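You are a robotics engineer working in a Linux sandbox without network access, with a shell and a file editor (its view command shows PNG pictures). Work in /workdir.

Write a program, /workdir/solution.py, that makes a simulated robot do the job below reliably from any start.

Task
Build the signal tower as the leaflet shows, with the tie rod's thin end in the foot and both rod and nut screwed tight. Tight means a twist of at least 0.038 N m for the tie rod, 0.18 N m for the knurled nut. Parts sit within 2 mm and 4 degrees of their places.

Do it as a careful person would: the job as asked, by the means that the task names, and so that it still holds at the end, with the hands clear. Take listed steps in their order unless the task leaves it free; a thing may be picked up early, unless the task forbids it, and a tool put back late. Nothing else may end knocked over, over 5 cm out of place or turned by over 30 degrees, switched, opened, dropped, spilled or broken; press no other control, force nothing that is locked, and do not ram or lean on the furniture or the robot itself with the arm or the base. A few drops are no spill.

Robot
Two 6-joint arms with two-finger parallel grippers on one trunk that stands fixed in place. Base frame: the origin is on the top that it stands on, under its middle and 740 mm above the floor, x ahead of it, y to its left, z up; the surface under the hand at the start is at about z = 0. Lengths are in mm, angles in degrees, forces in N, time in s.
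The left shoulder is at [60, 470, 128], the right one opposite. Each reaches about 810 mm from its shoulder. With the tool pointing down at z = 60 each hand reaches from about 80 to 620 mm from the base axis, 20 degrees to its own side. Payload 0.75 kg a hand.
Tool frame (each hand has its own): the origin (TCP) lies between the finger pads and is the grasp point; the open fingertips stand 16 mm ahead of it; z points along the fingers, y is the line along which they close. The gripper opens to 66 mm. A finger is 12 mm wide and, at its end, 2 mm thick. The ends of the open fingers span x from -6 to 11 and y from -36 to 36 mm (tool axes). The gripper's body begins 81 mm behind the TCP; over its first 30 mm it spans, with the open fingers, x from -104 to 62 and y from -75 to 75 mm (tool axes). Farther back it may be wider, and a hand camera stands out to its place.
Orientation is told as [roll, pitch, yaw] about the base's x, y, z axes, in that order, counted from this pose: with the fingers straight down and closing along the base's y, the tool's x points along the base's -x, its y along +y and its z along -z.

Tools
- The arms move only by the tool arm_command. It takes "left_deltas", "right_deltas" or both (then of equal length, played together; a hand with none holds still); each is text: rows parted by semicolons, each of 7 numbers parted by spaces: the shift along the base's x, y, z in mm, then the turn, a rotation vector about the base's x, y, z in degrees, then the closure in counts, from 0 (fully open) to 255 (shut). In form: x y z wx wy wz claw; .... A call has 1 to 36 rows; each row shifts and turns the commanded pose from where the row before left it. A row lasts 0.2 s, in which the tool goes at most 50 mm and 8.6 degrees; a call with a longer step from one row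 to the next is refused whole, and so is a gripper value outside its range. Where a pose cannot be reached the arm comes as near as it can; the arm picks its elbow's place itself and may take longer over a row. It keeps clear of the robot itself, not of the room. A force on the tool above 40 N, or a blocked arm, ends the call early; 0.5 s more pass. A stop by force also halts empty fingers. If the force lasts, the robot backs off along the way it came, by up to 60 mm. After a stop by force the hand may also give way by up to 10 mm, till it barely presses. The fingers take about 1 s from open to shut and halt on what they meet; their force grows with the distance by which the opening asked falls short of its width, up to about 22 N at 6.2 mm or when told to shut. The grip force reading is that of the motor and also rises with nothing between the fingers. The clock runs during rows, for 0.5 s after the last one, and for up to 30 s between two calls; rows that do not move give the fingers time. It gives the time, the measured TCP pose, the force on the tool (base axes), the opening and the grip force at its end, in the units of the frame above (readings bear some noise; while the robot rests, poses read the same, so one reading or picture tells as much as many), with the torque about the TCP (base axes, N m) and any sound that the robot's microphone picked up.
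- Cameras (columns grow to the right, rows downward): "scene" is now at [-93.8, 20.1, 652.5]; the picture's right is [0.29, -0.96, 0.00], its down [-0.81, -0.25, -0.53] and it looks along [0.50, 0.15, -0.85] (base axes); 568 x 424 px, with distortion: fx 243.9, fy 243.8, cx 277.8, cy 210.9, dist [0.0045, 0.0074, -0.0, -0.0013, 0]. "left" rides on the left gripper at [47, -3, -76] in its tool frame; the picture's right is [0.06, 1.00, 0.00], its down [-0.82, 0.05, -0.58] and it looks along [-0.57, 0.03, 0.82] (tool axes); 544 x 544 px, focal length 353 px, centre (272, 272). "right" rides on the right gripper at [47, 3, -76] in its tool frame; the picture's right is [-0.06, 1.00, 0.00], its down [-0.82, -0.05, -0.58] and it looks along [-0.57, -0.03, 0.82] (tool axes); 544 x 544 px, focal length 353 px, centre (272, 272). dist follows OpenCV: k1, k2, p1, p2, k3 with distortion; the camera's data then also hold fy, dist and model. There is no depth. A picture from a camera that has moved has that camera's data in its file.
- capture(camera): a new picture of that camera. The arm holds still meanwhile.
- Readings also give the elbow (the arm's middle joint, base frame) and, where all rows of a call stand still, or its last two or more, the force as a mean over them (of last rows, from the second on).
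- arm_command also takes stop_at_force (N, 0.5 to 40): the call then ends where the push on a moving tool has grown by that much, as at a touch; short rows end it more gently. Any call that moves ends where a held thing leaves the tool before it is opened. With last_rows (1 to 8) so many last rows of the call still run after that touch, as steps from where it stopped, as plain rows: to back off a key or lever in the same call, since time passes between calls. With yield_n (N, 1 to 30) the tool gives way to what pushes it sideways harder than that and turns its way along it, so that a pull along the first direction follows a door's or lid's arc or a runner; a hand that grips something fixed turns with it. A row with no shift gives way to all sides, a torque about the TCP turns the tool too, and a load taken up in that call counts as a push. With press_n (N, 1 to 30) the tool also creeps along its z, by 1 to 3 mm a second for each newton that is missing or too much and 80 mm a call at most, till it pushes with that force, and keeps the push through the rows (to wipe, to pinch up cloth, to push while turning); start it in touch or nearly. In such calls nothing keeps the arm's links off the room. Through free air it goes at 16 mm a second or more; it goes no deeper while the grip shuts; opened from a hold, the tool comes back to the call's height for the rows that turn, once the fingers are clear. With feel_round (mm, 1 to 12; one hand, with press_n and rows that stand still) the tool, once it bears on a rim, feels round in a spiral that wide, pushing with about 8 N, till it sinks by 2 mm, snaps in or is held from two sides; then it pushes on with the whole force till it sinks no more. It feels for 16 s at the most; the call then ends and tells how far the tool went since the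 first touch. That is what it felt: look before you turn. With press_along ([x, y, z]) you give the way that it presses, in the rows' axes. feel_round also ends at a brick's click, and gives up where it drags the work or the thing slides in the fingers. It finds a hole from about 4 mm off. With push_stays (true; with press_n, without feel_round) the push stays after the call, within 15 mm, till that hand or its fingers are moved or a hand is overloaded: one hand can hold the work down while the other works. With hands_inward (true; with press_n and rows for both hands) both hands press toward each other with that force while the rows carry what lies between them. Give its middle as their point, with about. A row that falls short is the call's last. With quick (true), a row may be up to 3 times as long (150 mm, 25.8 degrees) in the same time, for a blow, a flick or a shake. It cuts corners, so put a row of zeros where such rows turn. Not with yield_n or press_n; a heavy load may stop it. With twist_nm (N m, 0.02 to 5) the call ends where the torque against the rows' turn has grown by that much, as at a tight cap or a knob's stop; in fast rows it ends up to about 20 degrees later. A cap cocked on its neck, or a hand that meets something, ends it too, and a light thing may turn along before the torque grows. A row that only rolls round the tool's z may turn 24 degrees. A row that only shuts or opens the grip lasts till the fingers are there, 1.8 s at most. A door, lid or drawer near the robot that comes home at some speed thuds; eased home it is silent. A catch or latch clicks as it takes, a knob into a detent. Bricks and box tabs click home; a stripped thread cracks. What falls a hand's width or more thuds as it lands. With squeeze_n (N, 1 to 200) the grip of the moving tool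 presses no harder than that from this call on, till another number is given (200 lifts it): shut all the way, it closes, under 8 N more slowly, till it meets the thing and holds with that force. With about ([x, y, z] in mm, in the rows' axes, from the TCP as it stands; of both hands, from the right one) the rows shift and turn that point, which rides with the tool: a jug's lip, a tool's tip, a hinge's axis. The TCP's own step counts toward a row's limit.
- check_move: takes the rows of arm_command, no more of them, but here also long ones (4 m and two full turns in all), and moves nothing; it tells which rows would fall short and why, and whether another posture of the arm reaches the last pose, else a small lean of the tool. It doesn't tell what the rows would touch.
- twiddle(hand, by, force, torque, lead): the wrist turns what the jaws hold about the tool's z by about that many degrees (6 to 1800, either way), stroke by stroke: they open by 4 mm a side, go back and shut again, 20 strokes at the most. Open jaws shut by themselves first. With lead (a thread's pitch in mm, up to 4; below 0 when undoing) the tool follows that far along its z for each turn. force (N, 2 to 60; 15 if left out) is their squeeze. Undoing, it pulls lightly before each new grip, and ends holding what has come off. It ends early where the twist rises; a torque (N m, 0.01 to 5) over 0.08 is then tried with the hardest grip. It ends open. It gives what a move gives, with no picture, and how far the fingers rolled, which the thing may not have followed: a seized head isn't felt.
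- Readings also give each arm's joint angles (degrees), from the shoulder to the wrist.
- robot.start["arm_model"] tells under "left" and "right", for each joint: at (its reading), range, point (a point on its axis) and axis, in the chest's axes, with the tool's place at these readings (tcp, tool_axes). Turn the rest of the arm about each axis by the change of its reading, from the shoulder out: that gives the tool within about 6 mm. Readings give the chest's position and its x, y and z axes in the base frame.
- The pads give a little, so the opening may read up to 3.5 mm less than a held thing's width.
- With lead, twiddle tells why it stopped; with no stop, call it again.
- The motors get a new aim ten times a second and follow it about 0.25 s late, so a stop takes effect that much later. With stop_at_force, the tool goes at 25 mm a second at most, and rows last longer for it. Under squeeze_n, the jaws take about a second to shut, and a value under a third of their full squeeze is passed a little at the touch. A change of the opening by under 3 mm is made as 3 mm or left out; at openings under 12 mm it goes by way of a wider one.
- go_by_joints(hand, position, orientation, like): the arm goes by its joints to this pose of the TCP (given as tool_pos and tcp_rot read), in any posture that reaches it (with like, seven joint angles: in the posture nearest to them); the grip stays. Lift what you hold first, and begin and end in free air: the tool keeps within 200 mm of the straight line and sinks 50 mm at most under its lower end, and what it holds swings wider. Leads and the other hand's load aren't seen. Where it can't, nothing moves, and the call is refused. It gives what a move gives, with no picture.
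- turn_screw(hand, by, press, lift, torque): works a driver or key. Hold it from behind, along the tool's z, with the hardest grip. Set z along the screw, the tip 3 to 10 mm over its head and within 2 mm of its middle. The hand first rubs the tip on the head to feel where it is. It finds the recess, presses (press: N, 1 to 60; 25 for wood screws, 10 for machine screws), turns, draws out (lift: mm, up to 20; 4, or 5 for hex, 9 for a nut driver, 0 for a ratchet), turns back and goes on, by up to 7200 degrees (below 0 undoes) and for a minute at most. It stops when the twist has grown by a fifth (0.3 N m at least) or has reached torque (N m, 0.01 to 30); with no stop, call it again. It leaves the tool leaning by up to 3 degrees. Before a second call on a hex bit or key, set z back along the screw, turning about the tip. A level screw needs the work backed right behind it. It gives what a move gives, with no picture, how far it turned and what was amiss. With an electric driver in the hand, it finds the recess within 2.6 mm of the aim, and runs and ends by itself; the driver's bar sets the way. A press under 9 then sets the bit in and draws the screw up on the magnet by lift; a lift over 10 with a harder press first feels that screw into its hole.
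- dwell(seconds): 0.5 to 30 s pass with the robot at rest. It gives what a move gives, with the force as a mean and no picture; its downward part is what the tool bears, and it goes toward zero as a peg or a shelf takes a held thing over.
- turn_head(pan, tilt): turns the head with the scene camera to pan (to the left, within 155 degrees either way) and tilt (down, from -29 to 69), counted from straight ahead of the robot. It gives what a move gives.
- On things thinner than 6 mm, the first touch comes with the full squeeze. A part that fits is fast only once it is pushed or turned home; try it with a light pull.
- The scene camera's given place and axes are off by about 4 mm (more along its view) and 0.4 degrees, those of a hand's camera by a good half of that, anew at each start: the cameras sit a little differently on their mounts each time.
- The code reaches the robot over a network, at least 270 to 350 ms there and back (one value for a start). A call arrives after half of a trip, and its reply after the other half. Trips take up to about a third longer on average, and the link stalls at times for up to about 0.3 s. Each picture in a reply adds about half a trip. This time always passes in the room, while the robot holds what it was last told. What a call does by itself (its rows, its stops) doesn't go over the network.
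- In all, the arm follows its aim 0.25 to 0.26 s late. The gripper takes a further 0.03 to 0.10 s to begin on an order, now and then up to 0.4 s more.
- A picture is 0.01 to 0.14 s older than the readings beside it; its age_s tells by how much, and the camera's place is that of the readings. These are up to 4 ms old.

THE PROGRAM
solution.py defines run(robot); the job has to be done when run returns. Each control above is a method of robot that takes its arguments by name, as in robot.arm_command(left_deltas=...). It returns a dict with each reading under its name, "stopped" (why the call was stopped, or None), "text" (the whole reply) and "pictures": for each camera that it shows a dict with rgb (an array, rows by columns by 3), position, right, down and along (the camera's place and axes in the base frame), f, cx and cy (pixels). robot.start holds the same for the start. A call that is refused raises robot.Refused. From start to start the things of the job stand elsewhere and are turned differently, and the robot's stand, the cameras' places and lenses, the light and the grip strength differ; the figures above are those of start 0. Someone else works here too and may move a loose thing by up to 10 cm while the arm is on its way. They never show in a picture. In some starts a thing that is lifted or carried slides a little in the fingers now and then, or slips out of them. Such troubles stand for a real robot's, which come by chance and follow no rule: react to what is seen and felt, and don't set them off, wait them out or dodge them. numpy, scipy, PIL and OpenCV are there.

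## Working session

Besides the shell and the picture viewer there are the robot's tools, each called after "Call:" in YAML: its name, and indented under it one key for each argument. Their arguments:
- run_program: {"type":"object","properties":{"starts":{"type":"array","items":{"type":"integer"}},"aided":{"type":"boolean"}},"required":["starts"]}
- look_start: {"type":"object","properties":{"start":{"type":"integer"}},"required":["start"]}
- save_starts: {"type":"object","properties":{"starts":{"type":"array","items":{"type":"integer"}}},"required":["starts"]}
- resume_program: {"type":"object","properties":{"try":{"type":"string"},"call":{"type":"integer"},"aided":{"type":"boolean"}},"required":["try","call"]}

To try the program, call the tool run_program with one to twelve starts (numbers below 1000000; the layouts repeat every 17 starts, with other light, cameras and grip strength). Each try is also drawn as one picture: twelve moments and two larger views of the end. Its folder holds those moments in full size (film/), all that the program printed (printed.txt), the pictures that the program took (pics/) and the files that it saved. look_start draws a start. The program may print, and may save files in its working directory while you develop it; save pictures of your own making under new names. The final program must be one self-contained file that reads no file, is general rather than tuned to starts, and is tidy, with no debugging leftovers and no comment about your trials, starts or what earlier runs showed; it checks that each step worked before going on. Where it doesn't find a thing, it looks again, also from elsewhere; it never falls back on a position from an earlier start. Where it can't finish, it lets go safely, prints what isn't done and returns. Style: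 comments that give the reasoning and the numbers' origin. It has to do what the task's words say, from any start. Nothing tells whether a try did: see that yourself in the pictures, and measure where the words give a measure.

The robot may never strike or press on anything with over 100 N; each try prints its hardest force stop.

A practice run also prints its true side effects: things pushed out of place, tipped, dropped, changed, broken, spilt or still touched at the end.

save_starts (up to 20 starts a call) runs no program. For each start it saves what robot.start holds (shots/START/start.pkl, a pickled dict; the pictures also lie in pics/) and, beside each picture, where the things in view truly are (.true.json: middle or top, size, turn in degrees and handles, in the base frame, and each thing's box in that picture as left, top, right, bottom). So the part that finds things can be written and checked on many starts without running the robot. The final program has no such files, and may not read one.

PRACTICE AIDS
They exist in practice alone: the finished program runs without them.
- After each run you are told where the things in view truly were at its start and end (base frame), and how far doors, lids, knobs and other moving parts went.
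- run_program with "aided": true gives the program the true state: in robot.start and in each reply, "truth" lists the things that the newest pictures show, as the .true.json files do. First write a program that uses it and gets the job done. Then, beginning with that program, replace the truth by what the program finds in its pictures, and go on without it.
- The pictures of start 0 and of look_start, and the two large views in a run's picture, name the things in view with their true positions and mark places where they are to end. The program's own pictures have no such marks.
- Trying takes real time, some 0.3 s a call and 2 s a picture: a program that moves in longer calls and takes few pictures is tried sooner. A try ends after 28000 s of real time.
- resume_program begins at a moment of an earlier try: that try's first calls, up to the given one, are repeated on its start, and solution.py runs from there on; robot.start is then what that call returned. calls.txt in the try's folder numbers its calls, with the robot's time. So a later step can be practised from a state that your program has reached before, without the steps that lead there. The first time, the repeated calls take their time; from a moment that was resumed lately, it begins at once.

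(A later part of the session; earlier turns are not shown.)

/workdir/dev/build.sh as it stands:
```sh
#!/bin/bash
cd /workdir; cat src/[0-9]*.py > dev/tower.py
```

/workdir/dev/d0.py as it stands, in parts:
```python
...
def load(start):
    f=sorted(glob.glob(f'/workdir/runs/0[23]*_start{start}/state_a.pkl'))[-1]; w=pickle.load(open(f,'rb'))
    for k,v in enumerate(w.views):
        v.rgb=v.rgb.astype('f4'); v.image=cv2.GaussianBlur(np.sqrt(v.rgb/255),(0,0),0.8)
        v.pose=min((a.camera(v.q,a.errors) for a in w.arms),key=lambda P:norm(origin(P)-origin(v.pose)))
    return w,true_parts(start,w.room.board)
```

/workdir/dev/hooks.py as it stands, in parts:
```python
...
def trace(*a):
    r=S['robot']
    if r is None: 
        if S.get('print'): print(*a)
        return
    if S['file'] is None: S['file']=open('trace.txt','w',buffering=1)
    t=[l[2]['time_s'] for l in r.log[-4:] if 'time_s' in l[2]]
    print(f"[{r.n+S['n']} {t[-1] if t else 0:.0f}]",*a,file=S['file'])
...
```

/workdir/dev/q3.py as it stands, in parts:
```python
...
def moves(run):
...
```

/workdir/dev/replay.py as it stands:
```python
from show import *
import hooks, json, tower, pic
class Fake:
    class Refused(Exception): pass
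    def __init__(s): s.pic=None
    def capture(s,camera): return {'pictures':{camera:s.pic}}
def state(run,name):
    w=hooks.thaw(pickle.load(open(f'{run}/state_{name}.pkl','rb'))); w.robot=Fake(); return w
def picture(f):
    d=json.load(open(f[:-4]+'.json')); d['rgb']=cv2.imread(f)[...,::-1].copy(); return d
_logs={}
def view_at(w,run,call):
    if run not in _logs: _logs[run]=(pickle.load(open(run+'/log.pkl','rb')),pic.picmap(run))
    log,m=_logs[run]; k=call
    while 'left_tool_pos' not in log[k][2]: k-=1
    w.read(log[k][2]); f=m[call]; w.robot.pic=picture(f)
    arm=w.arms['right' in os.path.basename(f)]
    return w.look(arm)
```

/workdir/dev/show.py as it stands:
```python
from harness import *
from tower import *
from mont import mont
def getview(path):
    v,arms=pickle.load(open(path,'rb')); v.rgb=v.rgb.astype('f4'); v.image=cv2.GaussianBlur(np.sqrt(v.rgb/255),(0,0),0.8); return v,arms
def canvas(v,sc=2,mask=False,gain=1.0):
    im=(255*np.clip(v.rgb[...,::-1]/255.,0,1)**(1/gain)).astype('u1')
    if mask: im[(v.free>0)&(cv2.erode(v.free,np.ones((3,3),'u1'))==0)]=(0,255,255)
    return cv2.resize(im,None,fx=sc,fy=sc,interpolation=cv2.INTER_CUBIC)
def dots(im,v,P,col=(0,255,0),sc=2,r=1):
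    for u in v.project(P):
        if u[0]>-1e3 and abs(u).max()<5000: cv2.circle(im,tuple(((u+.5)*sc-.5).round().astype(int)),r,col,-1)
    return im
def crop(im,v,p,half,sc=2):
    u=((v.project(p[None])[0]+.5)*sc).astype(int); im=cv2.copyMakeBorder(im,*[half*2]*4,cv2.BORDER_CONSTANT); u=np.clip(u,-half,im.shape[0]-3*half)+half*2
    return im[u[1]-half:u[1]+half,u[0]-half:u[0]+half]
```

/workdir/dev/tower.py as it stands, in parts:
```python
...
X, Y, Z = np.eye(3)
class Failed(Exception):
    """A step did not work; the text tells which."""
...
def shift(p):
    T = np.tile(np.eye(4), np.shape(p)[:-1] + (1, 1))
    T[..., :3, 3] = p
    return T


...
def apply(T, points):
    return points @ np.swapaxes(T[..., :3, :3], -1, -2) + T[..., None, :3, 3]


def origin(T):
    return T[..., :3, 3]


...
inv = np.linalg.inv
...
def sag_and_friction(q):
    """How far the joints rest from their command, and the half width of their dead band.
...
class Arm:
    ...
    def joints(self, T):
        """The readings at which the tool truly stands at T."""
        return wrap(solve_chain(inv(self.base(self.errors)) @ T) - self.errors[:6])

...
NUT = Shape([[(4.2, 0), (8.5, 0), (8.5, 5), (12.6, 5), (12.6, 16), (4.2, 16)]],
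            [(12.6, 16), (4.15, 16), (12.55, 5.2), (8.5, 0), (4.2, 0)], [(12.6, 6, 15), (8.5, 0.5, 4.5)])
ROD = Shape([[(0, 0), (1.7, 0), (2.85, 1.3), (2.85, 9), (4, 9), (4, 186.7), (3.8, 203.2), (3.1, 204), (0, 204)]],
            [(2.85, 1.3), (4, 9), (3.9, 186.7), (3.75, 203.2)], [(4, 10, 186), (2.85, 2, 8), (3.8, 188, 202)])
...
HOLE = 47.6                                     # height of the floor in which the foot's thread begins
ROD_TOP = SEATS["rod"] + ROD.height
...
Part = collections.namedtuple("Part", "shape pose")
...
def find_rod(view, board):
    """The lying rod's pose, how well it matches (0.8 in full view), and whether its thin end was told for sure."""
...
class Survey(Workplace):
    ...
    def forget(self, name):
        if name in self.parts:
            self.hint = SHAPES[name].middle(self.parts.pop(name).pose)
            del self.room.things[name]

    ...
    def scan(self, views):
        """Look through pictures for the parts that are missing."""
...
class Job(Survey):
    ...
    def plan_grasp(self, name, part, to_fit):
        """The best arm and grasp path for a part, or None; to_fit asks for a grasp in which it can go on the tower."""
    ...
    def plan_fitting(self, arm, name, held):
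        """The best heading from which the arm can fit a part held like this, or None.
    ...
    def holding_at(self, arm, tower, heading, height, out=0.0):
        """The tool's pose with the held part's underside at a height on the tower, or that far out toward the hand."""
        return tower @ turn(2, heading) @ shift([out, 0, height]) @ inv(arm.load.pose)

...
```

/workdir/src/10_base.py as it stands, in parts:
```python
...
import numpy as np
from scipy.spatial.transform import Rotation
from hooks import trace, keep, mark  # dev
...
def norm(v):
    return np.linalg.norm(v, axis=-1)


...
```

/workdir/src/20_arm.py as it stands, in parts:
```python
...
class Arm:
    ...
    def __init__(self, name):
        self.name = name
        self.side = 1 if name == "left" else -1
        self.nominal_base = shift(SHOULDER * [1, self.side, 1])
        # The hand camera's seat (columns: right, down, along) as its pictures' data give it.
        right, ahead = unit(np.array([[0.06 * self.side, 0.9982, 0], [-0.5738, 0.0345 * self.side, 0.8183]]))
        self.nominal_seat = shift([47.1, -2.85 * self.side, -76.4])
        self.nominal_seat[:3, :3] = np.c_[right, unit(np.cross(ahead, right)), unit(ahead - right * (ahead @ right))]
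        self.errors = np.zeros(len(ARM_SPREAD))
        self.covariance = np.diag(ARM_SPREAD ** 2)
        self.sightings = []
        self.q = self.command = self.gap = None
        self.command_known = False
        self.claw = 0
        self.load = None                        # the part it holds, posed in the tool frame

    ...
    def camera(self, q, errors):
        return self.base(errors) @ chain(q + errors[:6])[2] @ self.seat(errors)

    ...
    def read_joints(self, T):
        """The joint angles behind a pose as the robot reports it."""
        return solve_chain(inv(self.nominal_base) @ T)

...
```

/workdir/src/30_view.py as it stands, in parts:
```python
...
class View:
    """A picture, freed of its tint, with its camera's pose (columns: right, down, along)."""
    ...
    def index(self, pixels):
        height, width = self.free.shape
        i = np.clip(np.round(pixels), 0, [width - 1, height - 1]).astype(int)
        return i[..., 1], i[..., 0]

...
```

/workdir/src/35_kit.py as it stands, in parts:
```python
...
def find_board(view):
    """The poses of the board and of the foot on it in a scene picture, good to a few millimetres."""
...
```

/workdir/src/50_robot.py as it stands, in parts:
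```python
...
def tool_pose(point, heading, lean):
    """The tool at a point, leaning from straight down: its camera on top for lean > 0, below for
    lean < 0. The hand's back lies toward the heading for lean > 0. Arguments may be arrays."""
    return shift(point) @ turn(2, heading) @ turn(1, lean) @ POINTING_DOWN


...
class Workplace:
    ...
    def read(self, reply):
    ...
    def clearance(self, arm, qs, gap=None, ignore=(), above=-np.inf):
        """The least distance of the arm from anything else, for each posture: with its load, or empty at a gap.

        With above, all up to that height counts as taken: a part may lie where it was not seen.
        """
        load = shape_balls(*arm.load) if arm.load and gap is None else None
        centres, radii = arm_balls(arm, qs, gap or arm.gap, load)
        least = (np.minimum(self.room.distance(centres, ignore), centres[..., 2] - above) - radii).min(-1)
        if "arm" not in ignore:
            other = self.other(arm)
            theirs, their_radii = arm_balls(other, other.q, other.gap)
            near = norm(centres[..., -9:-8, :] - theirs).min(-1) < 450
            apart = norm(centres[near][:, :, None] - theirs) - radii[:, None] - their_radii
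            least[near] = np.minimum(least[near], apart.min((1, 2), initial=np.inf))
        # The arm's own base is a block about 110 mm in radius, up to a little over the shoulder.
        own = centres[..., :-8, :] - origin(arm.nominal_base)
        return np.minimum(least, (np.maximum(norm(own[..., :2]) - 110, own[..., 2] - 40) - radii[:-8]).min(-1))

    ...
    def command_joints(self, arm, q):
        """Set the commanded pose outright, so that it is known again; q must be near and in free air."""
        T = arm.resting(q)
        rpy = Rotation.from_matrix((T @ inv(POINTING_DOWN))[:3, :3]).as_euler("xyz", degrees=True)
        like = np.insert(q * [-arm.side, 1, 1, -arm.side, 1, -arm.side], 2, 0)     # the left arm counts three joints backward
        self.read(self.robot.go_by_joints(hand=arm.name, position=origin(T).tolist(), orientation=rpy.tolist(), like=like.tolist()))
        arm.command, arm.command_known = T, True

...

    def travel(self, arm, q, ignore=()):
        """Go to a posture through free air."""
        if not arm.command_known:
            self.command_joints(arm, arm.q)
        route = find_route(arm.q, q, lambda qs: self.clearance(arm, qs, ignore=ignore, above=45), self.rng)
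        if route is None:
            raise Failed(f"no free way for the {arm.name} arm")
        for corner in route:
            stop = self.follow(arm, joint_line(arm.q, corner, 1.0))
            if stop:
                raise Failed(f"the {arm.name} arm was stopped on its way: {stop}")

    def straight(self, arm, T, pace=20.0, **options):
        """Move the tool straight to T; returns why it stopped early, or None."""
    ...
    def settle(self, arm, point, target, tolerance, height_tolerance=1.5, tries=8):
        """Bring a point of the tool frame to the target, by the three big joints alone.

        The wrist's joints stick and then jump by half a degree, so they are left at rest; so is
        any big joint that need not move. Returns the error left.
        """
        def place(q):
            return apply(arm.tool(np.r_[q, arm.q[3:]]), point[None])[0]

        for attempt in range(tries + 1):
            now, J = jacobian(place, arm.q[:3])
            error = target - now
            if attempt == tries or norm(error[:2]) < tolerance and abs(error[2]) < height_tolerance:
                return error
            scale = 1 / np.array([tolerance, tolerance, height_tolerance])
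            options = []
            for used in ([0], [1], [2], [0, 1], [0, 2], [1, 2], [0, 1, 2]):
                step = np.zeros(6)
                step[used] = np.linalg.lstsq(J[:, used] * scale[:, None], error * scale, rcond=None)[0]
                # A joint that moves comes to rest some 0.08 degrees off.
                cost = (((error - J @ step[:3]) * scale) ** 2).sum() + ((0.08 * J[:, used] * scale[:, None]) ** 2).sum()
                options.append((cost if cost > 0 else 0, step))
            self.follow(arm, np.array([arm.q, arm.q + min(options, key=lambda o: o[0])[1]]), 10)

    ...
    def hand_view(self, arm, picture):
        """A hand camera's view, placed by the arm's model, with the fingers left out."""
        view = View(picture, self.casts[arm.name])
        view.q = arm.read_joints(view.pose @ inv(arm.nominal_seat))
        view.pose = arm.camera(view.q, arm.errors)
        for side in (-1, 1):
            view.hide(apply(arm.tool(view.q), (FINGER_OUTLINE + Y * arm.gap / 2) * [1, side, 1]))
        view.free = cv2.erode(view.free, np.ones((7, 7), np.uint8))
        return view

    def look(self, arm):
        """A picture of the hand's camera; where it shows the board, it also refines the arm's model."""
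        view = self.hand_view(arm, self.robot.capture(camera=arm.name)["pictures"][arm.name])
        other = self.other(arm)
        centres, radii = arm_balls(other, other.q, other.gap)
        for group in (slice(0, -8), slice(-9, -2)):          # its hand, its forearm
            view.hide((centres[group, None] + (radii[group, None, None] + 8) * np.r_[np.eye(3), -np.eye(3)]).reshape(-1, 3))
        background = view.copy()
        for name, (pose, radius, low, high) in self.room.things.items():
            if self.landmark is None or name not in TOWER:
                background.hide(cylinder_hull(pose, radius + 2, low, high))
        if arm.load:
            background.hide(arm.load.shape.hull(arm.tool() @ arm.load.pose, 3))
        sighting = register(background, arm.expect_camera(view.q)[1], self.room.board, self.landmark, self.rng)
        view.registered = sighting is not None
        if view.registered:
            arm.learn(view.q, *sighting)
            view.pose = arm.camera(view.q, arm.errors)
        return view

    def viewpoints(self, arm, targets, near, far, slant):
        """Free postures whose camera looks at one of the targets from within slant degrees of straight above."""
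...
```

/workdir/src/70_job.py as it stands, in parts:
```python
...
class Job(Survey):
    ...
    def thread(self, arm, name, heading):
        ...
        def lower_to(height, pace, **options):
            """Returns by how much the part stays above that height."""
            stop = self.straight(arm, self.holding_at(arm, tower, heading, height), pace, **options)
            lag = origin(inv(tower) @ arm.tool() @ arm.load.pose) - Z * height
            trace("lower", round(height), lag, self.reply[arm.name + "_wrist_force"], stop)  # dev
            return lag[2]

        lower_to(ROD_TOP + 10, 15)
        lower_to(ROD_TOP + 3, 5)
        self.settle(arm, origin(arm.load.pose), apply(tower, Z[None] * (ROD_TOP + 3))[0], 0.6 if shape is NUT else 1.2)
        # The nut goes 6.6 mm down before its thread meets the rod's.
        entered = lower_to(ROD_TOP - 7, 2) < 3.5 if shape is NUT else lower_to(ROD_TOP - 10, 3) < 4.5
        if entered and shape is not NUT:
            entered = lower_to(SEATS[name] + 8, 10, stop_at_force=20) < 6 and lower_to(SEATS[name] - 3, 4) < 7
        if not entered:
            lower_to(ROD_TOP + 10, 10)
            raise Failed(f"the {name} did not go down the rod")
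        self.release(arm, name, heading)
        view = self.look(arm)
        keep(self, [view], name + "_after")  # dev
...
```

```bash
cd /workdir; cat > dev/q4.py <<'E'
from q3 import *
for s in (0,3,10):
  print('start',s); log=pickle.load(open(f'runs/031_start{s}/log.pkl','rb'))
  for a in ('left','right'):
    row=[]
    for m in moves(f'runs/031_start{s}'):
        if m['arm']==a:
            sag,band=sag_and_friction(m['q1']); dq=m['q1']-m['q0']; res=m['c1']-m['q1']+sag-np.sign(dq)*band
            tag=''.join(k[0].upper() for k in log[m['k']][1] if 'delt' not in k)
            if log[m['k']-1][0]=='go_by_joints': row.append('|GBJ|')
            if abs(dq[2])>3 and m['rows']>2: row.append(f"{m['k']}{tag}:{res[2]:.1f}")
            elif tag or m['rows']==2 and abs(m['gap']-log[max(j for j in range(m['k']) if a+'_finger_gap' in log[j][2])][2][a+'_finger_gap'])>3: row.append(f"({m['k']}{tag or 'g'})")
    print(a,' '.join(row))
E
python3 dev/q4.py
```

```text
start 0
left |GBJ| 2:0.4 7:-0.2 9:0.1 11:0.2 15:0.3 17:-0.4 19:0.5 21:0.2 46:-0.6 65:0.3 (67g) 68:0.0 70:-0.6 (76g) (79T) (80g) (82T) (83g) (85T) (86g) (88T) (89g) (91T) (92g) (94T) (95g) (97T) (98g) (101g) (102g) (104g) 107:0.2 |GBJ| 109:0.2 (130g) 131:-0.1 (135S) (136g) 138:0.3 141:0.3 145S:0.5 (147g) 148:0.3 150:-0.0 151:0.4 |GBJ| 188:0.3 (191S) (192g) 193:-0.2 194:0.1 195:0.4 197:0.4 202S:0.3 (204g) 205:0.2 207:0.3 (210S) (211g) 212:-0.0 213:0.1 214:-0.3 216:0.3 221S:0.2 (223g) 224:-0.0 226:-0.0 227:0.1 (230S) (231g) 232:-0.1 233:0.2 236:0.2 239S:0.3 (241g) 242:0.1 244:-0.3 (291g) 292:-0.1 294:-0.4 (296g) (299T) (300g) (302T) (303g) (305T) (306g) (308T) (309g) (311T) (312g) (314T) (315g) (317T) (318g) (321g) (323T) (324g) (327g) 329:0.1 330:0.5 |GBJ| 332:0.3
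right |GBJ| 4:0.3 22:-0.2 24:0.1 26:0.1 28:0.1 30:0.1 32:0.1 34:1.0 36:0.3 (37g) 38:-0.4 (41S) (42g) 43:0.2 44:0.1 (63g) 64:0.4 66:0.7 (110g) 111:1.0 (114S) (115g) 116:0.5 117:0.8 120:1.2 124S:0.5 (126g) 127:0.7 152:1.0 (155S) (157g) 158:0.8 159:1.9 160:1.9 162:1.1 173:1.3 |GBJ| 175:-0.3 178:0.0 181S:-0.0 (183g) 184:0.1 245:0.1 (248S) (249g) 250:0.0 251:0.2 254:0.1 257S:-0.1 (259g) 260:0.4 (262g) 264:0.4 (268S) (270g) 271:0.0 272:-0.3 275:0.3 (286g) 287:-0.2 290:-0.4
start 3
left |GBJ| 2:-0.0 7:-0.1 9:0.3 11:-0.3 13:-1.0 15:-0.0 17:-0.2 19:-0.1 21:-0.1 47:-0.6 65:0.1 132:-0.1 (135S) (144g) 145:-0.3 146:-0.7 147:-0.3 149:-0.3 152S:-0.2 (154g) 155:-0.4 157:-0.1 177:-0.2 179:-0.1 (180S) (181g) 183:0.0 184:0.1 186:0.4 194S:-0.1 (196g) 197:-0.3 199:-0.4 200:-0.0 (203S) (204g) 205:-0.7 206:-0.9 209:0.1 211:-0.7 212S:-0.3 (214g) 215:0.3 218:0.4 (221S) (222g) 224:0.3 225:-1.1 227:-0.1 231:-0.0 232:-0.6 |GBJ| 234:-0.2 237:0.1 240S:-0.0 (242g) 243:-0.0 246:-0.5 248:0.2 250:0.2 (251S) (252g) 253:-0.6 254:-0.6 255:-0.7 258:-0.3 264:-0.2 265S:-0.6 (267g) 268:-0.3 270:-0.4
right |GBJ| 4:-0.1 22:0.1 24:0.1 26:-0.0 28:0.0 30:0.2 32:0.2 34:0.2 36:-0.1 (37g) 38:-0.6 (41S) (43g) 44:-0.2 (63g) (66g) 67:-0.2 68:-0.2 70:-0.9 (75g) (78T) (79g) (81T) (82g) (84T) (85g) (87T) (88g) (90T) (91g) (93T) (94g) (96T) (97g) (100g) (103g) 106:0.0 (107g) |GBJ| 109:-0.1 110:0.5 (113S) (114g) 115:-0.3 116:0.4 119:0.7 125S:0.2 (127g) 128:0.4 130:0.1 131:-0.0 158:0.2 (161S) (162g) 163:-0.1 164:-0.2 167:0.6 171S:0.3 (173g) 176:0.6 (271g) |GBJ| 273:0.1 (276S) (278g) 279:-0.3 280:-0.0 281:0.1 283:0.6 (287g) 288:0.4 292:0.0 294:0.1 (300T) (301g) (303T) (304g) (306T) (307g) (309T) (310g) (312T) (313g) (315T) (316g) (318T) (319g) (322g) (324T) (325g) (328g) 330:0.3 331:-0.2 |GBJ| 333:0.4
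start 10
left |GBJ| 2:0.1 7:0.1 9:0.5 11:-0.1 13:-0.2 15:0.3 17:0.1 19:0.1 21:-0.1 48:-0.2 85:0.1 (87g) 88:-0.1 90:0.4 (94g) (97T) (98g) (100T) (101g) (103T) (104g) (106T) (107g) (109T) (110g) (112T) (113g) (115T) (116g) (119g) (122g) 125:-0.2 |GBJ| 127:0.2 (151g) 153:-0.0 156:-0.1 (157S) (160g) 161:-0.2 162:-0.1 165:0.6 |GBJ| 171:-0.1 172:0.2 174:0.6 178S:0.1 (180g) 181:0.0 183:0.3 184:0.1 205:0.2 (208S) (209g) 210:-0.1 211:-0.3 212:-0.4 215:0.6 219S:0.2 (221g) 222:0.5 (227S) (230g) 231:-0.0 232:-0.6 233:-0.4 235:0.0 239S:0.2 (241g) 242:-0.3 245:-0.1 (248S) (257g) 259:-0.4 260:-0.1 262:0.3 265S:-0.0 (267g) 268:0.3 (339g) |GBJ| 341:-0.2 343:0.4 (349g) (352T) (353g) (355T) (356g) (358T) (359g) (361T) (362g) (364T) (365g) (367T) (368g) (370T) (371g) (374g) (376T) (377g) (380g) 382:-0.0 383:0.0 |GBJ| 385:-0.2
right |GBJ| 4:0.5 22:-0.4 24:0.3 26:0.2 28:-0.2 30:0.3 32:0.1 34:0.3 35:0.1 37:-0.2 (38g) (42S) (44g) 45:-0.3 46:-0.1 (83g) 84:-0.4 (128g) 129:0.4 (132S) (136g) 137:0.1 138:0.3 139:0.5 141:0.8 145S:0.2 (147g) 148:0.9 |GBJ| 186:-0.3 (189S) (190g) 191:0.0 192:0.2 193:0.3 195:0.6 199S:-0.0 (201g) 202:0.1 204:0.3 271:0.1 273:0.5 (274S) (275g) 276:-0.3 277:-0.3 278:-0.4 279:-0.4 281:0.4 287:-0.1 |GBJ| 289:-0.0 292:0.3 (295S) (297g) 298:0.1 (300g) 301:0.1 (305S) (307g) 310:-0.3 (314g) 316:-0.2 317:-0.3 (322S) (324g) 327:-0.0 328:-0.3 330:-0.3 (335g) 336:0.2 338:0.1
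```

```bash
cd /workdir; grep -B1 go_by_joints runs/031_start0/calls.txt | head -12; python3 - <<'E'
def sub(f,*pairs):
    f='/workdir/src/'+f; s=open(f).read()
    for a,b in zip(pairs[::2],pairs[1::2]):
        assert s.count(a)==1,(f,a,s.count(a)); s=s.replace(a,b)
    open(f,'w').write(s)
open('/workdir/dev/ed.py','w').write('''def sub(f,*pairs):
    f='/workdir/src/'+f; s=open(f).read()
    for a,b in zip(pairs[::2],pairs[1::2]):
        assert s.count(a)==1,(f,a,s.count(a)); s=s.replace(a,b)
    open(f,'w').write(s)
def block(f,start,end,new):
    f='/workdir/src/'+f; s=open(f).read(); assert s.count(start)==1,(f,start); i=s.index(start); j=s.index(end,i) if end else len(s)
    open(f,'w').write(s[:i]+new+s[j:])
''')
sub('20_arm.py',"shift([47.1, -2.85 * self.side, -76.4])","shift([47.0, -2.85 * self.side, -75.7])")
sub('50_robot.py',
"""        view.q = arm.read_joints(view.pose @ inv(arm.nominal_seat))
        view.pose = arm.camera(view.q, arm.errors)
        for side""","""        view.q = arm.q
        view.pose = arm.camera(view.q, arm.errors)
        for side""",
"""        view = self.hand_view(arm, self.robot.capture(camera=arm.name)["pictures"][arm.name])
""","""        self.read(self.robot.dwell(seconds=0.5))            # the joints creep on for a moment after a move
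        view = self.hand_view(arm, self.robot.capture(camera=arm.name)["pictures"][arm.name])
""",
'''    def travel(self, arm, q, ignore=()):
        """Go to a posture through free air."""''','''    def travel(self, arm, q, ignore=()):
        """Go to a posture through free air.

        Over a long way the robot's command drifts from the sum of the rows, so it is set anew at the end.
        """''',
'''                raise Failed(f"the {arm.name} arm was stopped on its way: {stop}")
''','''                raise Failed(f"the {arm.name} arm was stopped on its way: {stop}")
        self.command_joints(arm, q)
''',
"options.append((cost if cost > 0 else 0, step))","options.append((cost, step))")
sub('70_job.py',"lower_to(ROD_TOP - 10, 3) < 4.5","lower_to(ROD_TOP - 10, 3) < 5.5",
"        self.settle(arm, origin(arm.load.pose), apply(tower, Z[None] * (ROD_TOP + 3))[0], 0.6 if shape is NUT else 1.2)\n",
"        error = self.settle(arm, origin(arm.load.pose), apply(tower, Z[None] * (ROD_TOP + 3))[0], 0.6 if shape is NUT else 1.2)\n        trace('settled', error)  # dev\n")
E
sh dev/build.sh
```

```text
1 1.5 s go_by_joints
2 5.0 s arm_command
3 6.1 s go_by_joints
--
107 263.1 s arm_command
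108 264.4 s go_by_joints
--
173 404.4 s arm_command
174 405.6 s go_by_joints
--
186 433.3 s arm_command
187 434.5 s go_by_joints
```

Call:
run_program:
  starts: [5,18,19,21,23,24,25,26,28,29,31,33]
  aided: true

```text
start 5: the program did not end by itself; ended at 137 s after 80 calls; force stops 0; side effects: sg rod is still touched; picture: runs/032_start5/film.png
truly, at the start (base frame, mm): buzzer middle [211.0, -193.0, 26.0], turned 89.0 degrees; white lamp tier middle [321.0, 170.0, 26.0], turned 10.0 degrees; blue lamp tier middle [436.0, 40.0, 26.0], turned 96.0 degrees; green lamp tier middle [176.0, 347.0, 26.0], turned 62.0 degrees; orange lamp tier middle [253.0, 286.0, 26.0], turned -93.0 degrees; red lamp tier middle [176.0, -38.0, 26.0], turned -94.0 degrees; tower cover middle [164.0, 190.0, 17.0], turned 166.0 degrees; tie rod middle [416.0, -108.0, 25.0], turned 0.0 degrees; knurled nut middle [468.0, -202.0, 13.0], turned -95.0 degrees; tower foot middle [265.0, 70.0, 36.0], turned -90.0 degrees; tower kit board middle [310.0, 70.0, 13.0], turned -90.0 degrees; signal tower leaflet middle [575.0, 70.0, 133.0], turned -90.0 degrees
truly, at the end (base frame, mm): buzzer middle [211.0, -193.0, 26.0], turned 89.0 degrees; white lamp tier middle [321.0, 170.0, 26.0], turned 10.0 degrees; blue lamp tier middle [436.0, 40.0, 26.0], turned 96.0 degrees; green lamp tier middle [176.0, 347.0, 26.0], turned 62.0 degrees; orange lamp tier middle [253.0, 286.0, 26.0], turned -93.0 degrees; red lamp tier middle [176.0, -38.0, 26.0], turned -94.0 degrees; tower cover middle [164.0, 190.0, 17.0], turned 166.0 degrees; tie rod middle [264.0, 70.0, 188.0], turned -169.0 degrees; knurled nut middle [468.0, -202.0, 13.0], turned -95.0 degrees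; tower foot middle [265.0, 70.0, 36.0], turned -90.0 degrees; tower kit board middle [310.0, 70.0, 13.0], turned -90.0 degrees; signal tower leaflet middle [575.0, 70.0, 133.0], turned -90.0 degrees

start 18: the program ran to its end; ended at 1024 s after 417 calls; force stops 0; side effects: none; picture: runs/032_start18/film.png
truly, at the start (base frame, mm): buzzer middle [105.0, -297.0, 26.0], turned 37.0 degrees; white lamp tier middle [338.0, 148.0, 26.0], turned 173.0 degrees; blue lamp tier middle [194.0, -135.0, 26.0], turned -170.0 degrees; green lamp tier middle [99.0, 318.0, 26.0], turned 65.0 degrees; orange lamp tier middle [207.0, 284.0, 26.0], turned 143.0 degrees; red lamp tier middle [72.0, 212.0, 26.0], turned 149.0 degrees; tower cover middle [53.0, -123.0, 14.0], turned -169.0 degrees; tie rod middle [316.0, -158.0, 25.0], turned 0.0 degrees; knurled nut middle [188.0, -252.0, 17.0], turned 0.0 degrees
truly, at the end (base frame, mm): buzzer middle [165.0, 21.0, 74.0], turned -69.0 degrees; white lamp tier middle [165.0, 21.0, 100.0], turned 133.0 degrees; blue lamp tier middle [165.0, 21.0, 127.0], turned -180.0 degrees; green lamp tier middle [165.0, 21.0, 154.0], turned 175.0 degrees; orange lamp tier middle [165.0, 21.0, 181.0], turned -167.0 degrees; red lamp tier middle [165.0, 21.0, 208.0], turned -146.0 degrees; tower cover middle [165.0, 21.0, 228.0], turned 125.0 degrees; tie rod middle [165.0, 21.0, 150.0], turned -166.0 degrees; knurled nut middle [165.0, 20.0, 246.0], turned -95.0 degrees
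DONE 1023.6 cpu 79

start 19: the program did not end by itself; ended at 176 s after 81 calls; force stops 0; side effects: sg rod is still touched; picture: runs/032_start19/film.png
truly, at the start (base frame, mm): buzzer middle [88.0, -304.0, 26.0], turned 50.0 degrees; white lamp tier middle [295.0, 99.0, 26.0], turned 57.0 degrees; blue lamp tier middle [243.0, -147.0, 26.0], turned 149.0 degrees; green lamp tier middle [111.0, 146.0, 26.0], turned 12.0 degrees; orange lamp tier middle [247.0, 197.0, 26.0], turned 178.0 degrees; red lamp tier middle [113.0, 287.0, 26.0], turned 101.0 degrees; tower cover middle [107.0, -167.0, 19.0], turned -143.0 degrees; tie rod middle [316.0, -208.0, 25.0], turned 0.0 degrees; knurled nut middle [170.0, 62.0, 17.0], turned 166.0 degrees; signal tower leaflet middle [475.0, -30.0, 133.0], turned -90.0 degrees; tower kit board middle [210.0, -30.0, 13.0], turned -90.0 degrees; tower foot middle [165.0, -30.0, 36.0], turned -90.0 degrees
truly, at the end (base frame, mm): buzzer middle [88.0, -304.0, 26.0], turned 50.0 degrees; white lamp tier middle [295.0, 99.0, 26.0], turned 57.0 degrees; blue lamp tier middle [243.0, -147.0, 26.0], turned 149.0 degrees; green lamp tier middle [111.0, 146.0, 26.0], turned 12.0 degrees; orange lamp tier middle [247.0, 197.0, 26.0], turned 178.0 degrees; red lamp tier middle [113.0, 287.0, 26.0], turned 101.0 degrees; tower cover middle [107.0, -167.0, 19.0], turned -143.0 degrees; tie rod middle [164.0, -29.0, 189.0], turned -165.0 degrees; knurled nut middle [170.0, 62.0, 17.0], turned 166.0 degrees; tower foot middle [165.0, -30.0, 36.0], turned -90.0 degrees; tower kit board middle [210.0, -30.0, 13.0], turned -90.0 degrees; signal tower leaflet middle [475.0, -30.0, 133.0], turned -90.0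 degrees

start 21: the program did not end by itself; ended at 190 s after 86 calls; force stops 0; side effects: sg rod is still touched; picture: runs/032_start21/film.png
truly, at the start (base frame, mm): buzzer middle [137.0, -294.0, 26.0], turned 81.0 degrees; white lamp tier middle [274.0, 14.0, 26.0], turned -7.0 degrees; blue lamp tier middle [215.0, -141.0, 26.0], turned 38.0 degrees; green lamp tier middle [57.0, 253.0, 22.0], turned -152.0 degrees; orange lamp tier middle [272.0, 242.0, 26.0], turned 159.0 degrees; red lamp tier middle [55.0, 133.0, 22.0], turned -98.0 degrees; tower cover middle [124.0, -198.0, 19.0], turned 15.0 degrees; tie rod middle [316.0, -208.0, 25.0], turned 0.0 degrees; knurled nut middle [201.0, -322.0, 17.0], turned 51.0 degrees
truly, at the end (base frame, mm): buzzer middle [137.0, -294.0, 26.0], turned 81.0 degrees; white lamp tier middle [274.0, 14.0, 26.0], turned -7.0 degrees; blue lamp tier middle [215.0, -141.0, 26.0], turned 38.0 degrees; green lamp tier middle [57.0, 253.0, 22.0], turned -152.0 degrees; orange lamp tier middle [272.0, 242.0, 26.0], turned 159.0 degrees; red lamp tier middle [55.0, 133.0, 22.0], turned -98.0 degrees; tower cover middle [124.0, -198.0, 19.0], turned 15.0 degrees; tie rod middle [165.0, -30.0, 189.0], turned -165.0 degrees; knurled nut middle [201.0, -322.0, 17.0], turned 51.0 degrees; tower foot middle [165.0, -30.0, 36.0], turned -90.0 degrees; tower kit board middle [210.0, -30.0, 13.0], turned -90.0 degrees; signal tower leaflet middle [475.0, -30.0, 133.0], turned -90.0 degrees

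start 23: the program did not end by itself; ended at 164 s after 81 calls; force stops 0; side effects: sg rod is still touched; picture: runs/032_start23/film.png
truly, at the start (base frame, mm): buzzer middle [151.0, -256.0, 21.0], turned 173.0 degrees; white lamp tier middle [321.0, -101.0, 26.0], turned 69.0 degrees; blue lamp tier middle [372.0, 72.0, 26.0], turned 107.0 degrees; green lamp tier middle [149.0, 244.0, 21.0], turned 117.0 degrees; orange lamp tier middle [411.0, 362.0, 18.0], turned 89.0 degrees; red lamp tier middle [202.0, 143.0, 26.0], turned -54.0 degrees; tower cover middle [186.0, -147.0, 19.0], turned 35.0 degrees; tie rod middle [416.0, -158.0, 25.0], turned 0.0 degrees; knurled nut middle [302.0, -310.0, 10.0], turned -160.0 degrees; tower foot middle [265.0, 20.0, 36.0], turned -90.0 degrees; tower kit board middle [310.0, 20.0, 13.0], turned -90.0 degrees; signal tower leaflet middle [575.0, 22.0, 133.0], turned -89.0 degrees
truly, at the end (base frame, mm): buzzer middle [151.0, -256.0, 21.0], turned 173.0 degrees; white lamp tier middle [321.0, -101.0, 26.0], turned 69.0 degrees; blue lamp tier middle [372.0, 72.0, 26.0], turned 107.0 degrees; green lamp tier middle [149.0, 244.0, 21.0], turned 117.0 degrees; orange lamp tier middle [411.0, 362.0, 18.0], turned 89.0 degrees; red lamp tier middle [202.0, 143.0, 26.0], turned -54.0 degrees; tower cover middle [186.0, -147.0, 19.0], turned 35.0 degrees; tie rod middle [267.0, 18.0, 186.0], turned -169.0 degrees; knurled nut middle [302.0, -310.0, 10.0], turned -160.0 degrees; tower foot middle [265.0, 20.0, 36.0], turned -90.0 degrees; tower kit board middle [310.0, 20.0, 13.0], turned -90.0 degrees; signal tower leaflet middle [575.0, 22.0, 133.0], turned -89.0 degrees

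start 24: the program ran to its end; ended at 982 s after 407 calls; force stops 0; side effects: none; picture: runs/032_start24/film.png
truly, at the start (base frame, mm): buzzer middle [131.0, -288.0, 26.0], turned -103.0 degrees; white lamp tier middle [305.0, 132.0, 26.0], turned -18.0 degrees; blue lamp tier middle [338.0, 5.0, 26.0], turned 179.0 degrees; green lamp tier middle [133.0, 320.0, 26.0], turned 135.0 degrees; orange lamp tier middle [308.0, 377.0, 17.0], turned 165.0 degrees; red lamp tier middle [145.0, 229.0, 26.0], turned 64.0 degrees; tower cover middle [180.0, -161.0, 19.0], turned 165.0 degrees; tie rod middle [366.0, -158.0, 25.0], turned 0.0 degrees; knurled nut middle [331.0, -248.0, 17.0], turned 95.0 degrees; tower kit board middle [260.0, 20.0, 13.0], turned -90.0 degrees; signal tower leaflet middle [529.0, 0.0, 133.0], turned -90.0 degrees; tower foot middle [215.0, 20.0, 36.0], turned -90.0 degrees
truly, at the end (base frame, mm): buzzer middle [215.0, 20.0, 74.0], turned -151.0 degrees; white lamp tier middle [215.0, 20.0, 100.0], turned -18.0 degrees; blue lamp tier middle [215.0, 20.0, 127.0], turned 164.0 degrees; green lamp tier middle [215.0, 21.0, 154.0], turned -144.0 degrees; orange lamp tier middle [215.0, 21.0, 181.0], turned -166.0 degrees; red lamp tier middle [214.0, 21.0, 208.0], turned 134.0 degrees; tower cover middle [214.0, 21.0, 228.0], turned 124.0 degrees; tie rod middle [215.0, 20.0, 150.0], turned -171.0 degrees; knurled nut middle [215.0, 20.0, 246.0], turned -108.0 degrees
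DONE 982.1 cpu 77

start 25: the program ran to its end; ended at 1042 s after 420 calls; force stops 0; side effects: none; picture: runs/032_start25/film.png
truly, at the start (base frame, mm): buzzer middle [245.0, -339.0, 26.0], turned 90.0 degrees; white lamp tier middle [400.0, 57.0, 26.0], turned -14.0 degrees; blue lamp tier middle [374.0, -56.0, 26.0], turned 50.0 degrees; green lamp tier middle [179.0, 135.0, 26.0], turned 101.0 degrees; orange lamp tier middle [316.0, 238.0, 26.0], turned 77.0 degrees; red lamp tier middle [197.0, 304.0, 22.0], turned 24.0 degrees; tower cover middle [72.0, -209.0, 10.0], turned -49.0 degrees; tie rod middle [416.0, -208.0, 25.0], turned 0.0 degrees; knurled nut middle [313.0, -328.0, 17.0], turned 97.0 degrees; tower foot middle [265.0, -30.0, 36.0], turned -90.0 degrees; tower kit board middle [310.0, -30.0, 13.0], turned -90.0 degrees; signal tower leaflet middle [575.0, -30.0, 133.0], turned -90.0 degrees
truly, at the end (base frame, mm): buzzer middle [266.0, -30.0, 74.0], turned -177.0 degrees; white lamp tier middle [266.0, -30.0, 100.0], turned -40.0 degrees; blue lamp tier middle [266.0, -30.0, 127.0], turned 64.0 degrees; green lamp tier middle [266.0, -31.0, 154.0], turned 126.0 degrees; orange lamp tier middle [265.0, -31.0, 181.0], turned 97.0 degrees; red lamp tier middle [265.0, -31.0, 208.0], turned -129.0 degrees; tower cover middle [265.0, -30.0, 228.0], turned -136.0 degrees; tie rod middle [266.0, -31.0, 150.0], turned -166.0 degrees; knurled nut middle [266.0, -31.0, 246.0], turned -39.0 degrees
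Trying again: the cover did not go down the rod
DONE 1041.4 cpu 81

start 26: the program did not end by itself; ended at 141 s after 81 calls; force stops 0; side effects: sg rod is still touched; picture: runs/032_start26/film.png
truly, at the start (base frame, mm): buzzer middle [146.0, -269.0, 26.0], turned 78.0 degrees; white lamp tier middle [274.0, 0.0, 26.0], turned -140.0 degrees; blue lamp tier middle [299.0, 94.0, 26.0], turned 52.0 degrees; green lamp tier middle [107.0, 308.0, 26.0], turned 74.0 degrees; orange lamp tier middle [301.0, 337.0, 26.0], turned 76.0 degrees; red lamp tier middle [93.0, 143.0, 26.0], turned 68.0 degrees; tower cover middle [98.0, -88.0, 19.0], turned 35.0 degrees; tie rod middle [316.0, -158.0, 25.0], turned 0.0 degrees; knurled nut middle [255.0, -261.0, 17.0], turned -27.0 degrees; signal tower leaflet middle [475.0, 38.0, 133.0], turned -91.0 degrees; tower kit board middle [210.0, 20.0, 13.0], turned -90.0 degrees; tower foot middle [165.0, 20.0, 36.0], turned -90.0 degrees
truly, at the end (base frame, mm): buzzer middle [146.0, -269.0, 26.0], turned 78.0 degrees; white lamp tier middle [274.0, 0.0, 26.0], turned -140.0 degrees; blue lamp tier middle [299.0, 94.0, 26.0], turned 52.0 degrees; green lamp tier middle [107.0, 308.0, 26.0], turned 74.0 degrees; orange lamp tier middle [301.0, 337.0, 26.0], turned 76.0 degrees; red lamp tier middle [93.0, 143.0, 26.0], turned 68.0 degrees; tower cover middle [98.0, -88.0, 19.0], turned 35.0 degrees; tie rod middle [163.0, 21.0, 190.0], turned -165.0 degrees; knurled nut middle [255.0, -261.0, 17.0], turned -27.0 degrees; tower foot middle [165.0, 20.0, 36.0], turned -90.0 degrees; tower kit board middle [210.0, 20.0, 13.0], turned -90.0 degrees; signal tower leaflet middle [475.0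, 38.0, 133.0], turned -91.0 degrees

start 28: the program did not end by itself; ended at 144 s after 81 calls; force stops 0; side effects: sg rod is still touched; picture: runs/032_start28/film.png
truly, at the start (base frame, mm): buzzer middle [189.0, -280.0, 26.0], turned -32.0 degrees; white lamp tier middle [325.0, 188.0, 26.0], turned -174.0 degrees; blue lamp tier middle [362.0, -169.0, 26.0], turned 76.0 degrees; green lamp tier middle [198.0, 194.0, 26.0], turned -47.0 degrees; orange lamp tier middle [288.0, 307.0, 21.0], turned 12.0 degrees; red lamp tier middle [241.0, 100.0, 26.0], turned -113.0 degrees; tower cover middle [161.0, 94.0, 16.0], turned -111.0 degrees; tie rod middle [416.0, -208.0, 25.0], turned 0.0 degrees; knurled nut middle [268.0, -338.0, 17.0], turned -119.0 degrees; tower foot middle [265.0, -30.0, 36.0], turned -90.0 degrees; tower kit board middle [310.0, -30.0, 13.0], turned -90.0 degrees; signal tower leaflet middle [567.0, -30.0, 133.0], turned -90.0 degrees
truly, at the end (base frame, mm): buzzer middle [189.0, -280.0, 26.0], turned -32.0 degrees; white lamp tier middle [325.0, 188.0, 26.0], turned -174.0 degrees; blue lamp tier middle [362.0, -169.0, 26.0], turned 76.0 degrees; green lamp tier middle [198.0, 194.0, 26.0], turned -47.0 degrees; orange lamp tier middle [288.0, 307.0, 21.0], turned 12.0 degrees; red lamp tier middle [241.0, 100.0, 26.0], turned -113.0 degrees; tower cover middle [161.0, 94.0, 16.0], turned -111.0 degrees; tie rod middle [264.0, -29.0, 187.0], turned -165.0 degrees; knurled nut middle [268.0, -338.0, 17.0], turned -119.0 degrees; tower foot middle [265.0, -30.0, 36.0], turned -90.0 degrees; tower kit board middle [310.0, -30.0, 13.0], turned -90.0 degrees; signal tower leaflet middle [567.0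, -30.0, 133.0], turned -90.0 degrees

start 29: the program ran to its end; ended at 1089 s after 462 calls; force stops 0; side effects: none; picture: runs/032_start29/film.png
truly, at the start (base frame, mm): buzzer middle [106.0, -265.0, 26.0], turned 112.0 degrees; white lamp tier middle [335.0, 104.0, 26.0], turned 82.0 degrees; blue lamp tier middle [237.0, -105.0, 26.0], turned 59.0 degrees; green lamp tier middle [92.0, 240.0, 26.0], turned 12.0 degrees; orange lamp tier middle [222.0, 245.0, 26.0], turned 42.0 degrees; red lamp tier middle [80.0, 162.0, 26.0], turned -111.0 degrees; tower cover middle [154.0, -82.0, 19.0], turned -167.0 degrees; tie rod middle [316.0, -158.0, 25.0], turned 0.0 degrees; knurled nut middle [203.0, -226.0, 17.0], turned -54.0 degrees; tower kit board middle [210.0, 20.0, 13.0], turned -90.0 degrees; tower foot middle [165.0, 20.0, 36.0], turned -90.0 degrees; signal tower leaflet middle [483.0, 8.0, 133.0], turned -90.0 degrees
truly, at the end (base frame, mm): buzzer middle [165.0, 20.0, 74.0], turned 66.0 degrees; white lamp tier middle [165.0, 20.0, 100.0], turned 42.0 degrees; blue lamp tier middle [165.0, 20.0, 127.0], turned 69.0 degrees; green lamp tier middle [165.0, 20.0, 154.0], turned 51.0 degrees; orange lamp tier middle [165.0, 20.0, 181.0], turned 51.0 degrees; red lamp tier middle [165.0, 20.0, 208.0], turned -56.0 degrees; tower cover middle [165.0, 20.0, 228.0], turned 172.0 degrees; tie rod middle [165.0, 20.0, 150.0], turned -166.0 degrees; knurled nut middle [165.0, 20.0, 246.0], turned -136.0 degrees
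Trying again: the white did not go down the rod
Trying again: the white did not go down the rod
Trying again: the white did not go down the rod
DONE 1088.4 cpu 89

start 31: the program ran to its end; ended at 973 s after 386 calls; force stops 0; side effects: none; picture: runs/032_start31/film.png
truly, at the start (base frame, mm): buzzer middle [239.0, -361.0, 23.0], turned 11.0 degrees; white lamp tier middle [370.0, 56.0, 26.0], turned -153.0 degrees; blue lamp tier middle [324.0, -198.0, 26.0], turned -7.0 degrees; green lamp tier middle [197.0, 243.0, 26.0], turned -19.0 degrees; orange lamp tier middle [386.0, 222.0, 26.0], turned -61.0 degrees; red lamp tier middle [189.0, 102.0, 26.0], turned -77.0 degrees; tower cover middle [163.0, -162.0, 16.0], turned 115.0 degrees; tie rod middle [416.0, -208.0, 25.0], turned 0.0 degrees; knurled nut middle [359.0, -262.0, 17.0], turned 8.0 degrees; tower foot middle [265.0, -30.0, 36.0], turned -90.0 degrees; tower kit board middle [310.0, -30.0, 13.0], turned -90.0 degrees; signal tower leaflet middle [568.0, -18.0, 133.0], turned -92.0 degrees
truly, at the end (base frame, mm): buzzer middle [267.0, -32.0, 74.0], turned 153.0 degrees; white lamp tier middle [267.0, -32.0, 100.0], turned -147.0 degrees; blue lamp tier middle [267.0, -33.0, 127.0], turned -20.0 degrees; green lamp tier middle [267.0, -33.0, 154.0], turned 18.0 degrees; orange lamp tier middle [266.0, -32.0, 181.0], turned -80.0 degrees; red lamp tier middle [266.0, -32.0, 208.0], turned -37.0 degrees; tower cover middle [266.0, -32.0, 228.0], turned 42.0 degrees; tie rod middle [267.0, -32.0, 150.0], turned 177.0 degrees; knurled nut middle [267.0, -32.0, 246.0], turned -67.0 degrees
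DONE 973.1 cpu 71

start 33: the program did not end by itself; ended at 175 s after 83 calls; force stops 0; side effects: sg rod is still touched; picture: runs/032_start33/film.png
truly, at the start (base frame, mm): buzzer middle [156.0, -216.0, 22.0], turned 105.0 degrees; white lamp tier middle [427.0, 116.0, 26.0], turned -171.0 degrees; blue lamp tier middle [310.0, -118.0, 26.0], turned -19.0 degrees; green lamp tier middle [213.0, 404.0, 22.0], turned 64.0 degrees; orange lamp tier middle [319.0, 336.0, 26.0], turned 73.0 degrees; red lamp tier middle [156.0, 223.0, 22.0], turned -108.0 degrees; tower cover middle [182.0, -68.0, 19.0], turned -96.0 degrees; tie rod middle [416.0, -108.0, 25.0], turned 0.0 degrees; knurled nut middle [305.0, -262.0, 11.0], turned 76.0 degrees; tower foot middle [265.0, 70.0, 36.0], turned -90.0 degrees; tower kit board middle [310.0, 70.0, 13.0], turned -90.0 degrees; signal tower leaflet middle [571.0, 69.0, 133.0], turned -90.0 degrees
truly, at the end (base frame, mm): buzzer middle [156.0, -216.0, 22.0], turned 105.0 degrees; white lamp tier middle [427.0, 116.0, 26.0], turned -171.0 degrees; blue lamp tier middle [310.0, -118.0, 26.0], turned -19.0 degrees; green lamp tier middle [213.0, 404.0, 22.0], turned 64.0 degrees; orange lamp tier middle [319.0, 336.0, 26.0], turned 73.0 degrees; red lamp tier middle [156.0, 223.0, 22.0], turned -108.0 degrees; tower cover middle [182.0, -68.0, 19.0], turned -96.0 degrees; tie rod middle [263.0, 70.0, 190.0], turned -171.0 degrees; knurled nut middle [305.0, -262.0, 11.0], turned 76.0 degrees; tower foot middle [265.0, 70.0, 36.0], turned -90.0 degrees; tower kit board middle [310.0, 70.0, 13.0], turned -90.0 degrees; signal tower leaflet middle [571.0, 69.0, 133.0], turned -90.0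 degrees
```

```bash
cd /workdir; ls runs/032_start5; cat runs/032_start5/printed.txt; tail -3 runs/032_start5/trace.txt; tail -2 runs/032_start5/calls.txt; cat /sys/fs/cgroup/memory.events /sys/fs/cgroup/memory.peak /sys/fs/cgroup/memory.max 2>&1; dmesg 2>&1 | tail -5; free -m; du -sh runs; df -h /workdir | tail -1; ls -la runs/032_start18/*.pkl | head -30
```

```text
calls.txt
film
film.png
pics
printed.txt
solution.py
state_prepared.pkl
trace.txt
[73 120] confirm rod 0.58 [-0.2 -0.  -0. ] True
[73 120] found rod [ 106.3 -178.5   25. ] 90
[76 126] take rod [ 0.8 -0.4  0.7] 6.7 [ 35.3  27.4  94.6  35.5  46.6 -73.4]
79 135.7 s arm_command
80 136.7 s go_by_joints
cat: /sys/fs/cgroup/memory.events: No such file or directory
cat: /sys/fs/cgroup/memory.peak: No such file or directory
cat: /sys/fs/cgroup/memory.max: No such file or directory
bash: line 170: dmesg: command not found
               total        used        free      shared  buff/cache   available
Mem:            3984         351        2894          13         963        3633
Swap:              0           0           0
4.9G	runs
/dev/vda        252G  6.7G   75G   9% /
-rw-r--r-- 1 agent agent  1533572 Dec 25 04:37 runs/032_start18/log.pkl
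-rw-r--r-- 1 agent agent 13086403 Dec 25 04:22 runs/032_start18/state_blue.pkl
-rw-r--r-- 1 agent agent 13084953 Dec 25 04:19 runs/032_start18/state_buzzer.pkl
-rw-r--r-- 1 agent agent 13063389 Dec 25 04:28 runs/032_start18/state_cover.pkl
-rw-r--r-- 1 agent agent 13087576 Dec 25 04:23 runs/032_start18/state_green.pkl
-rw-r--r-- 1 agent agent 13060151 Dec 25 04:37 runs/032_start18/state_nut.pkl
-rw-r--r-- 1 agent agent 13088996 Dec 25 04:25 runs/032_start18/state_orange.pkl
-rw-r--r-- 1 agent agent 13118855 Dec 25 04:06 runs/032_start18/state_prepared.pkl
-rw-r--r-- 1 agent agent 13073084 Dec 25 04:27 runs/032_start18/state_red.pkl
-rw-r--r-- 1 agent agent 13100908 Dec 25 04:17 runs/032_start18/state_rod.pkl
-rw-r--r-- 1 agent agent 13085891 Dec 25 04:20 runs/032_start18/state_white.pkl
-rw-r--r-- 1 agent agent  2463428 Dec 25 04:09 runs/032_start18/view_0088_tip.pkl
-rw-r--r-- 1 agent agent  2464001 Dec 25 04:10 runs/032_start18/view_0101_tip.pkl
-rw-r--r-- 1 agent agent  2464570 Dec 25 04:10 runs/032_start18/view_0113_tip.pkl
-rw-r--r-- 1 agent agent  2465126 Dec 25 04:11 runs/032_start18/view_0118_tip.pkl
-rw-r--r-- 1 agent agent  1259259 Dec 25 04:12 runs/032_start18/view_0129_rod_screw.pkl
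-rw-r--r-- 1 agent agent  1260359 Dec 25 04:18 runs/032_start18/view_0188_buzzer_over.pkl
-rw-r--r-- 1 agent agent  1243325 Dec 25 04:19 runs/032_start18/view_0197_buzzer_after.pkl
-rw-r--r-- 1 agent agent  1243787 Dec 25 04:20 runs/032_start18/view_0214_white_over.pkl
-rw-r--r-- 1 agent agent  1244188 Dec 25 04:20 runs/032_start18/view_0223_white_after.pkl
-rw-r--r-- 1 agent agent  1244726 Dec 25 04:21 runs/032_start18/view_0239_blue_over.pkl
-rw-r--r-- 1 agent agent  1244627 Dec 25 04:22 runs/032_start18/view_0248_blue_after.pkl
-rw-r--r-- 1 agent agent  1245647 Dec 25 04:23 runs/032_start18/view_0263_green_over.pkl
-rw-r--r-- 1 agent agent  1245559 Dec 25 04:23 runs/032_start18/view_0273_green_after.pkl
-rw-r--r-- 1 agent agent  1246582 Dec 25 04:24 runs/032_start18/view_0287_orange_over.pkl
-rw-r--r-- 1 agent agent  1246976 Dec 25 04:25 runs/032_start18/view_0296_orange_after.pkl
-rw-r--r-- 1 agent agent  1247513 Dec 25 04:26 runs/032_start18/view_0310_red_over.pkl
-rw-r--r-- 1 agent agent  1230988 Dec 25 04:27 runs/032_start18/view_0319_red_after.pkl
-rw-r--r-- 1 agent agent  1231512 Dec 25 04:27 runs/032_start18/view_0334_cover_over.pkl
-rw-r--r-- 1 agent agent  1221220 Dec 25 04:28 runs/032_start18/view_0343_cover_after.pkl
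```

```bash
cd /workdir; cat > dev/m1.py <<'E'
from replay import *
import tracemalloc, resource
w=state('runs/032_start18','prepared'); w.built=[]
print('rss',resource.getrusage(0).ru_maxrss//1024)
arm=w.arms[1]; held=inv(tool_pose(Z*102,0,62)); arm.load=Part(ROD,held); h=w.plan_fitting(arm,'rod',held); arm.q=arm.joints(w.holding_at(arm,w.tower,h,HOLE+30))
tracemalloc.start(); t=time.time()
hole=origin(w.tower)+Z*HOLE; qs=w.viewpoints(w.arms[0],np.tile(hole+Z*15,(3000,1)),160,220,58); print(len(qs),tracemalloc.get_traced_memory()[1]>>20,time.time()-t); tracemalloc.reset_peak()
w.plan_grasp('red',w.parts['red'],True); print(tracemalloc.get_traced_memory()[1]>>20); tracemalloc.reset_peak()
v=View(picture('runs/032_start18/pics/000_scene.png'),w.casts['scene']); find_board(v); print('board',tracemalloc.get_traced_memory()[1]>>20); tracemalloc.reset_peak()
v=w.seen_in['red']; find_rod(v,w.room.board); print('rod',tracemalloc.get_traced_memory()[1]>>20); tracemalloc.reset_peak()
w.forget('red'); w.scan([v]); print('scan',tracemalloc.get_traced_memory()[1]>>20); tracemalloc.reset_peak()
print('rss',resource.getrusage(0).ru_maxrss//1024)
E
python3 dev/m1.py; cd dev; python3 - <<'E'
from ed import *
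sub('50_robot.py',"""            near = norm(centres[..., -9:-8, :] - theirs).min(-1) < 450
            apart = norm(centres[near][:, :, None] - theirs) - radii[:, None] - their_radii
            least[near] = np.minimum(least[near], apart.min((1, 2), initial=np.inf))
""","""            for k in np.flatnonzero(cdist(centres[:, -9], theirs).min(1) < 450):
                least[k] = min(least[k], (cdist(centres[k], theirs) - radii[:, None] - their_radii).min())
""")
sub('10_base.py',"from scipy.spatial.transform","from scipy.spatial.distance import cdist\nfrom scipy.spatial.transform")
E
cd ..; sh dev/build.sh; python3 dev/m1.py
```

```text
rss 173
129 1192 3.825880765914917
5
board 41
rod 28
scan 34
rss 1368
rss 174
129 28 0.7563562393188477
5
board 41
rod 28
scan 34
rss 216
```

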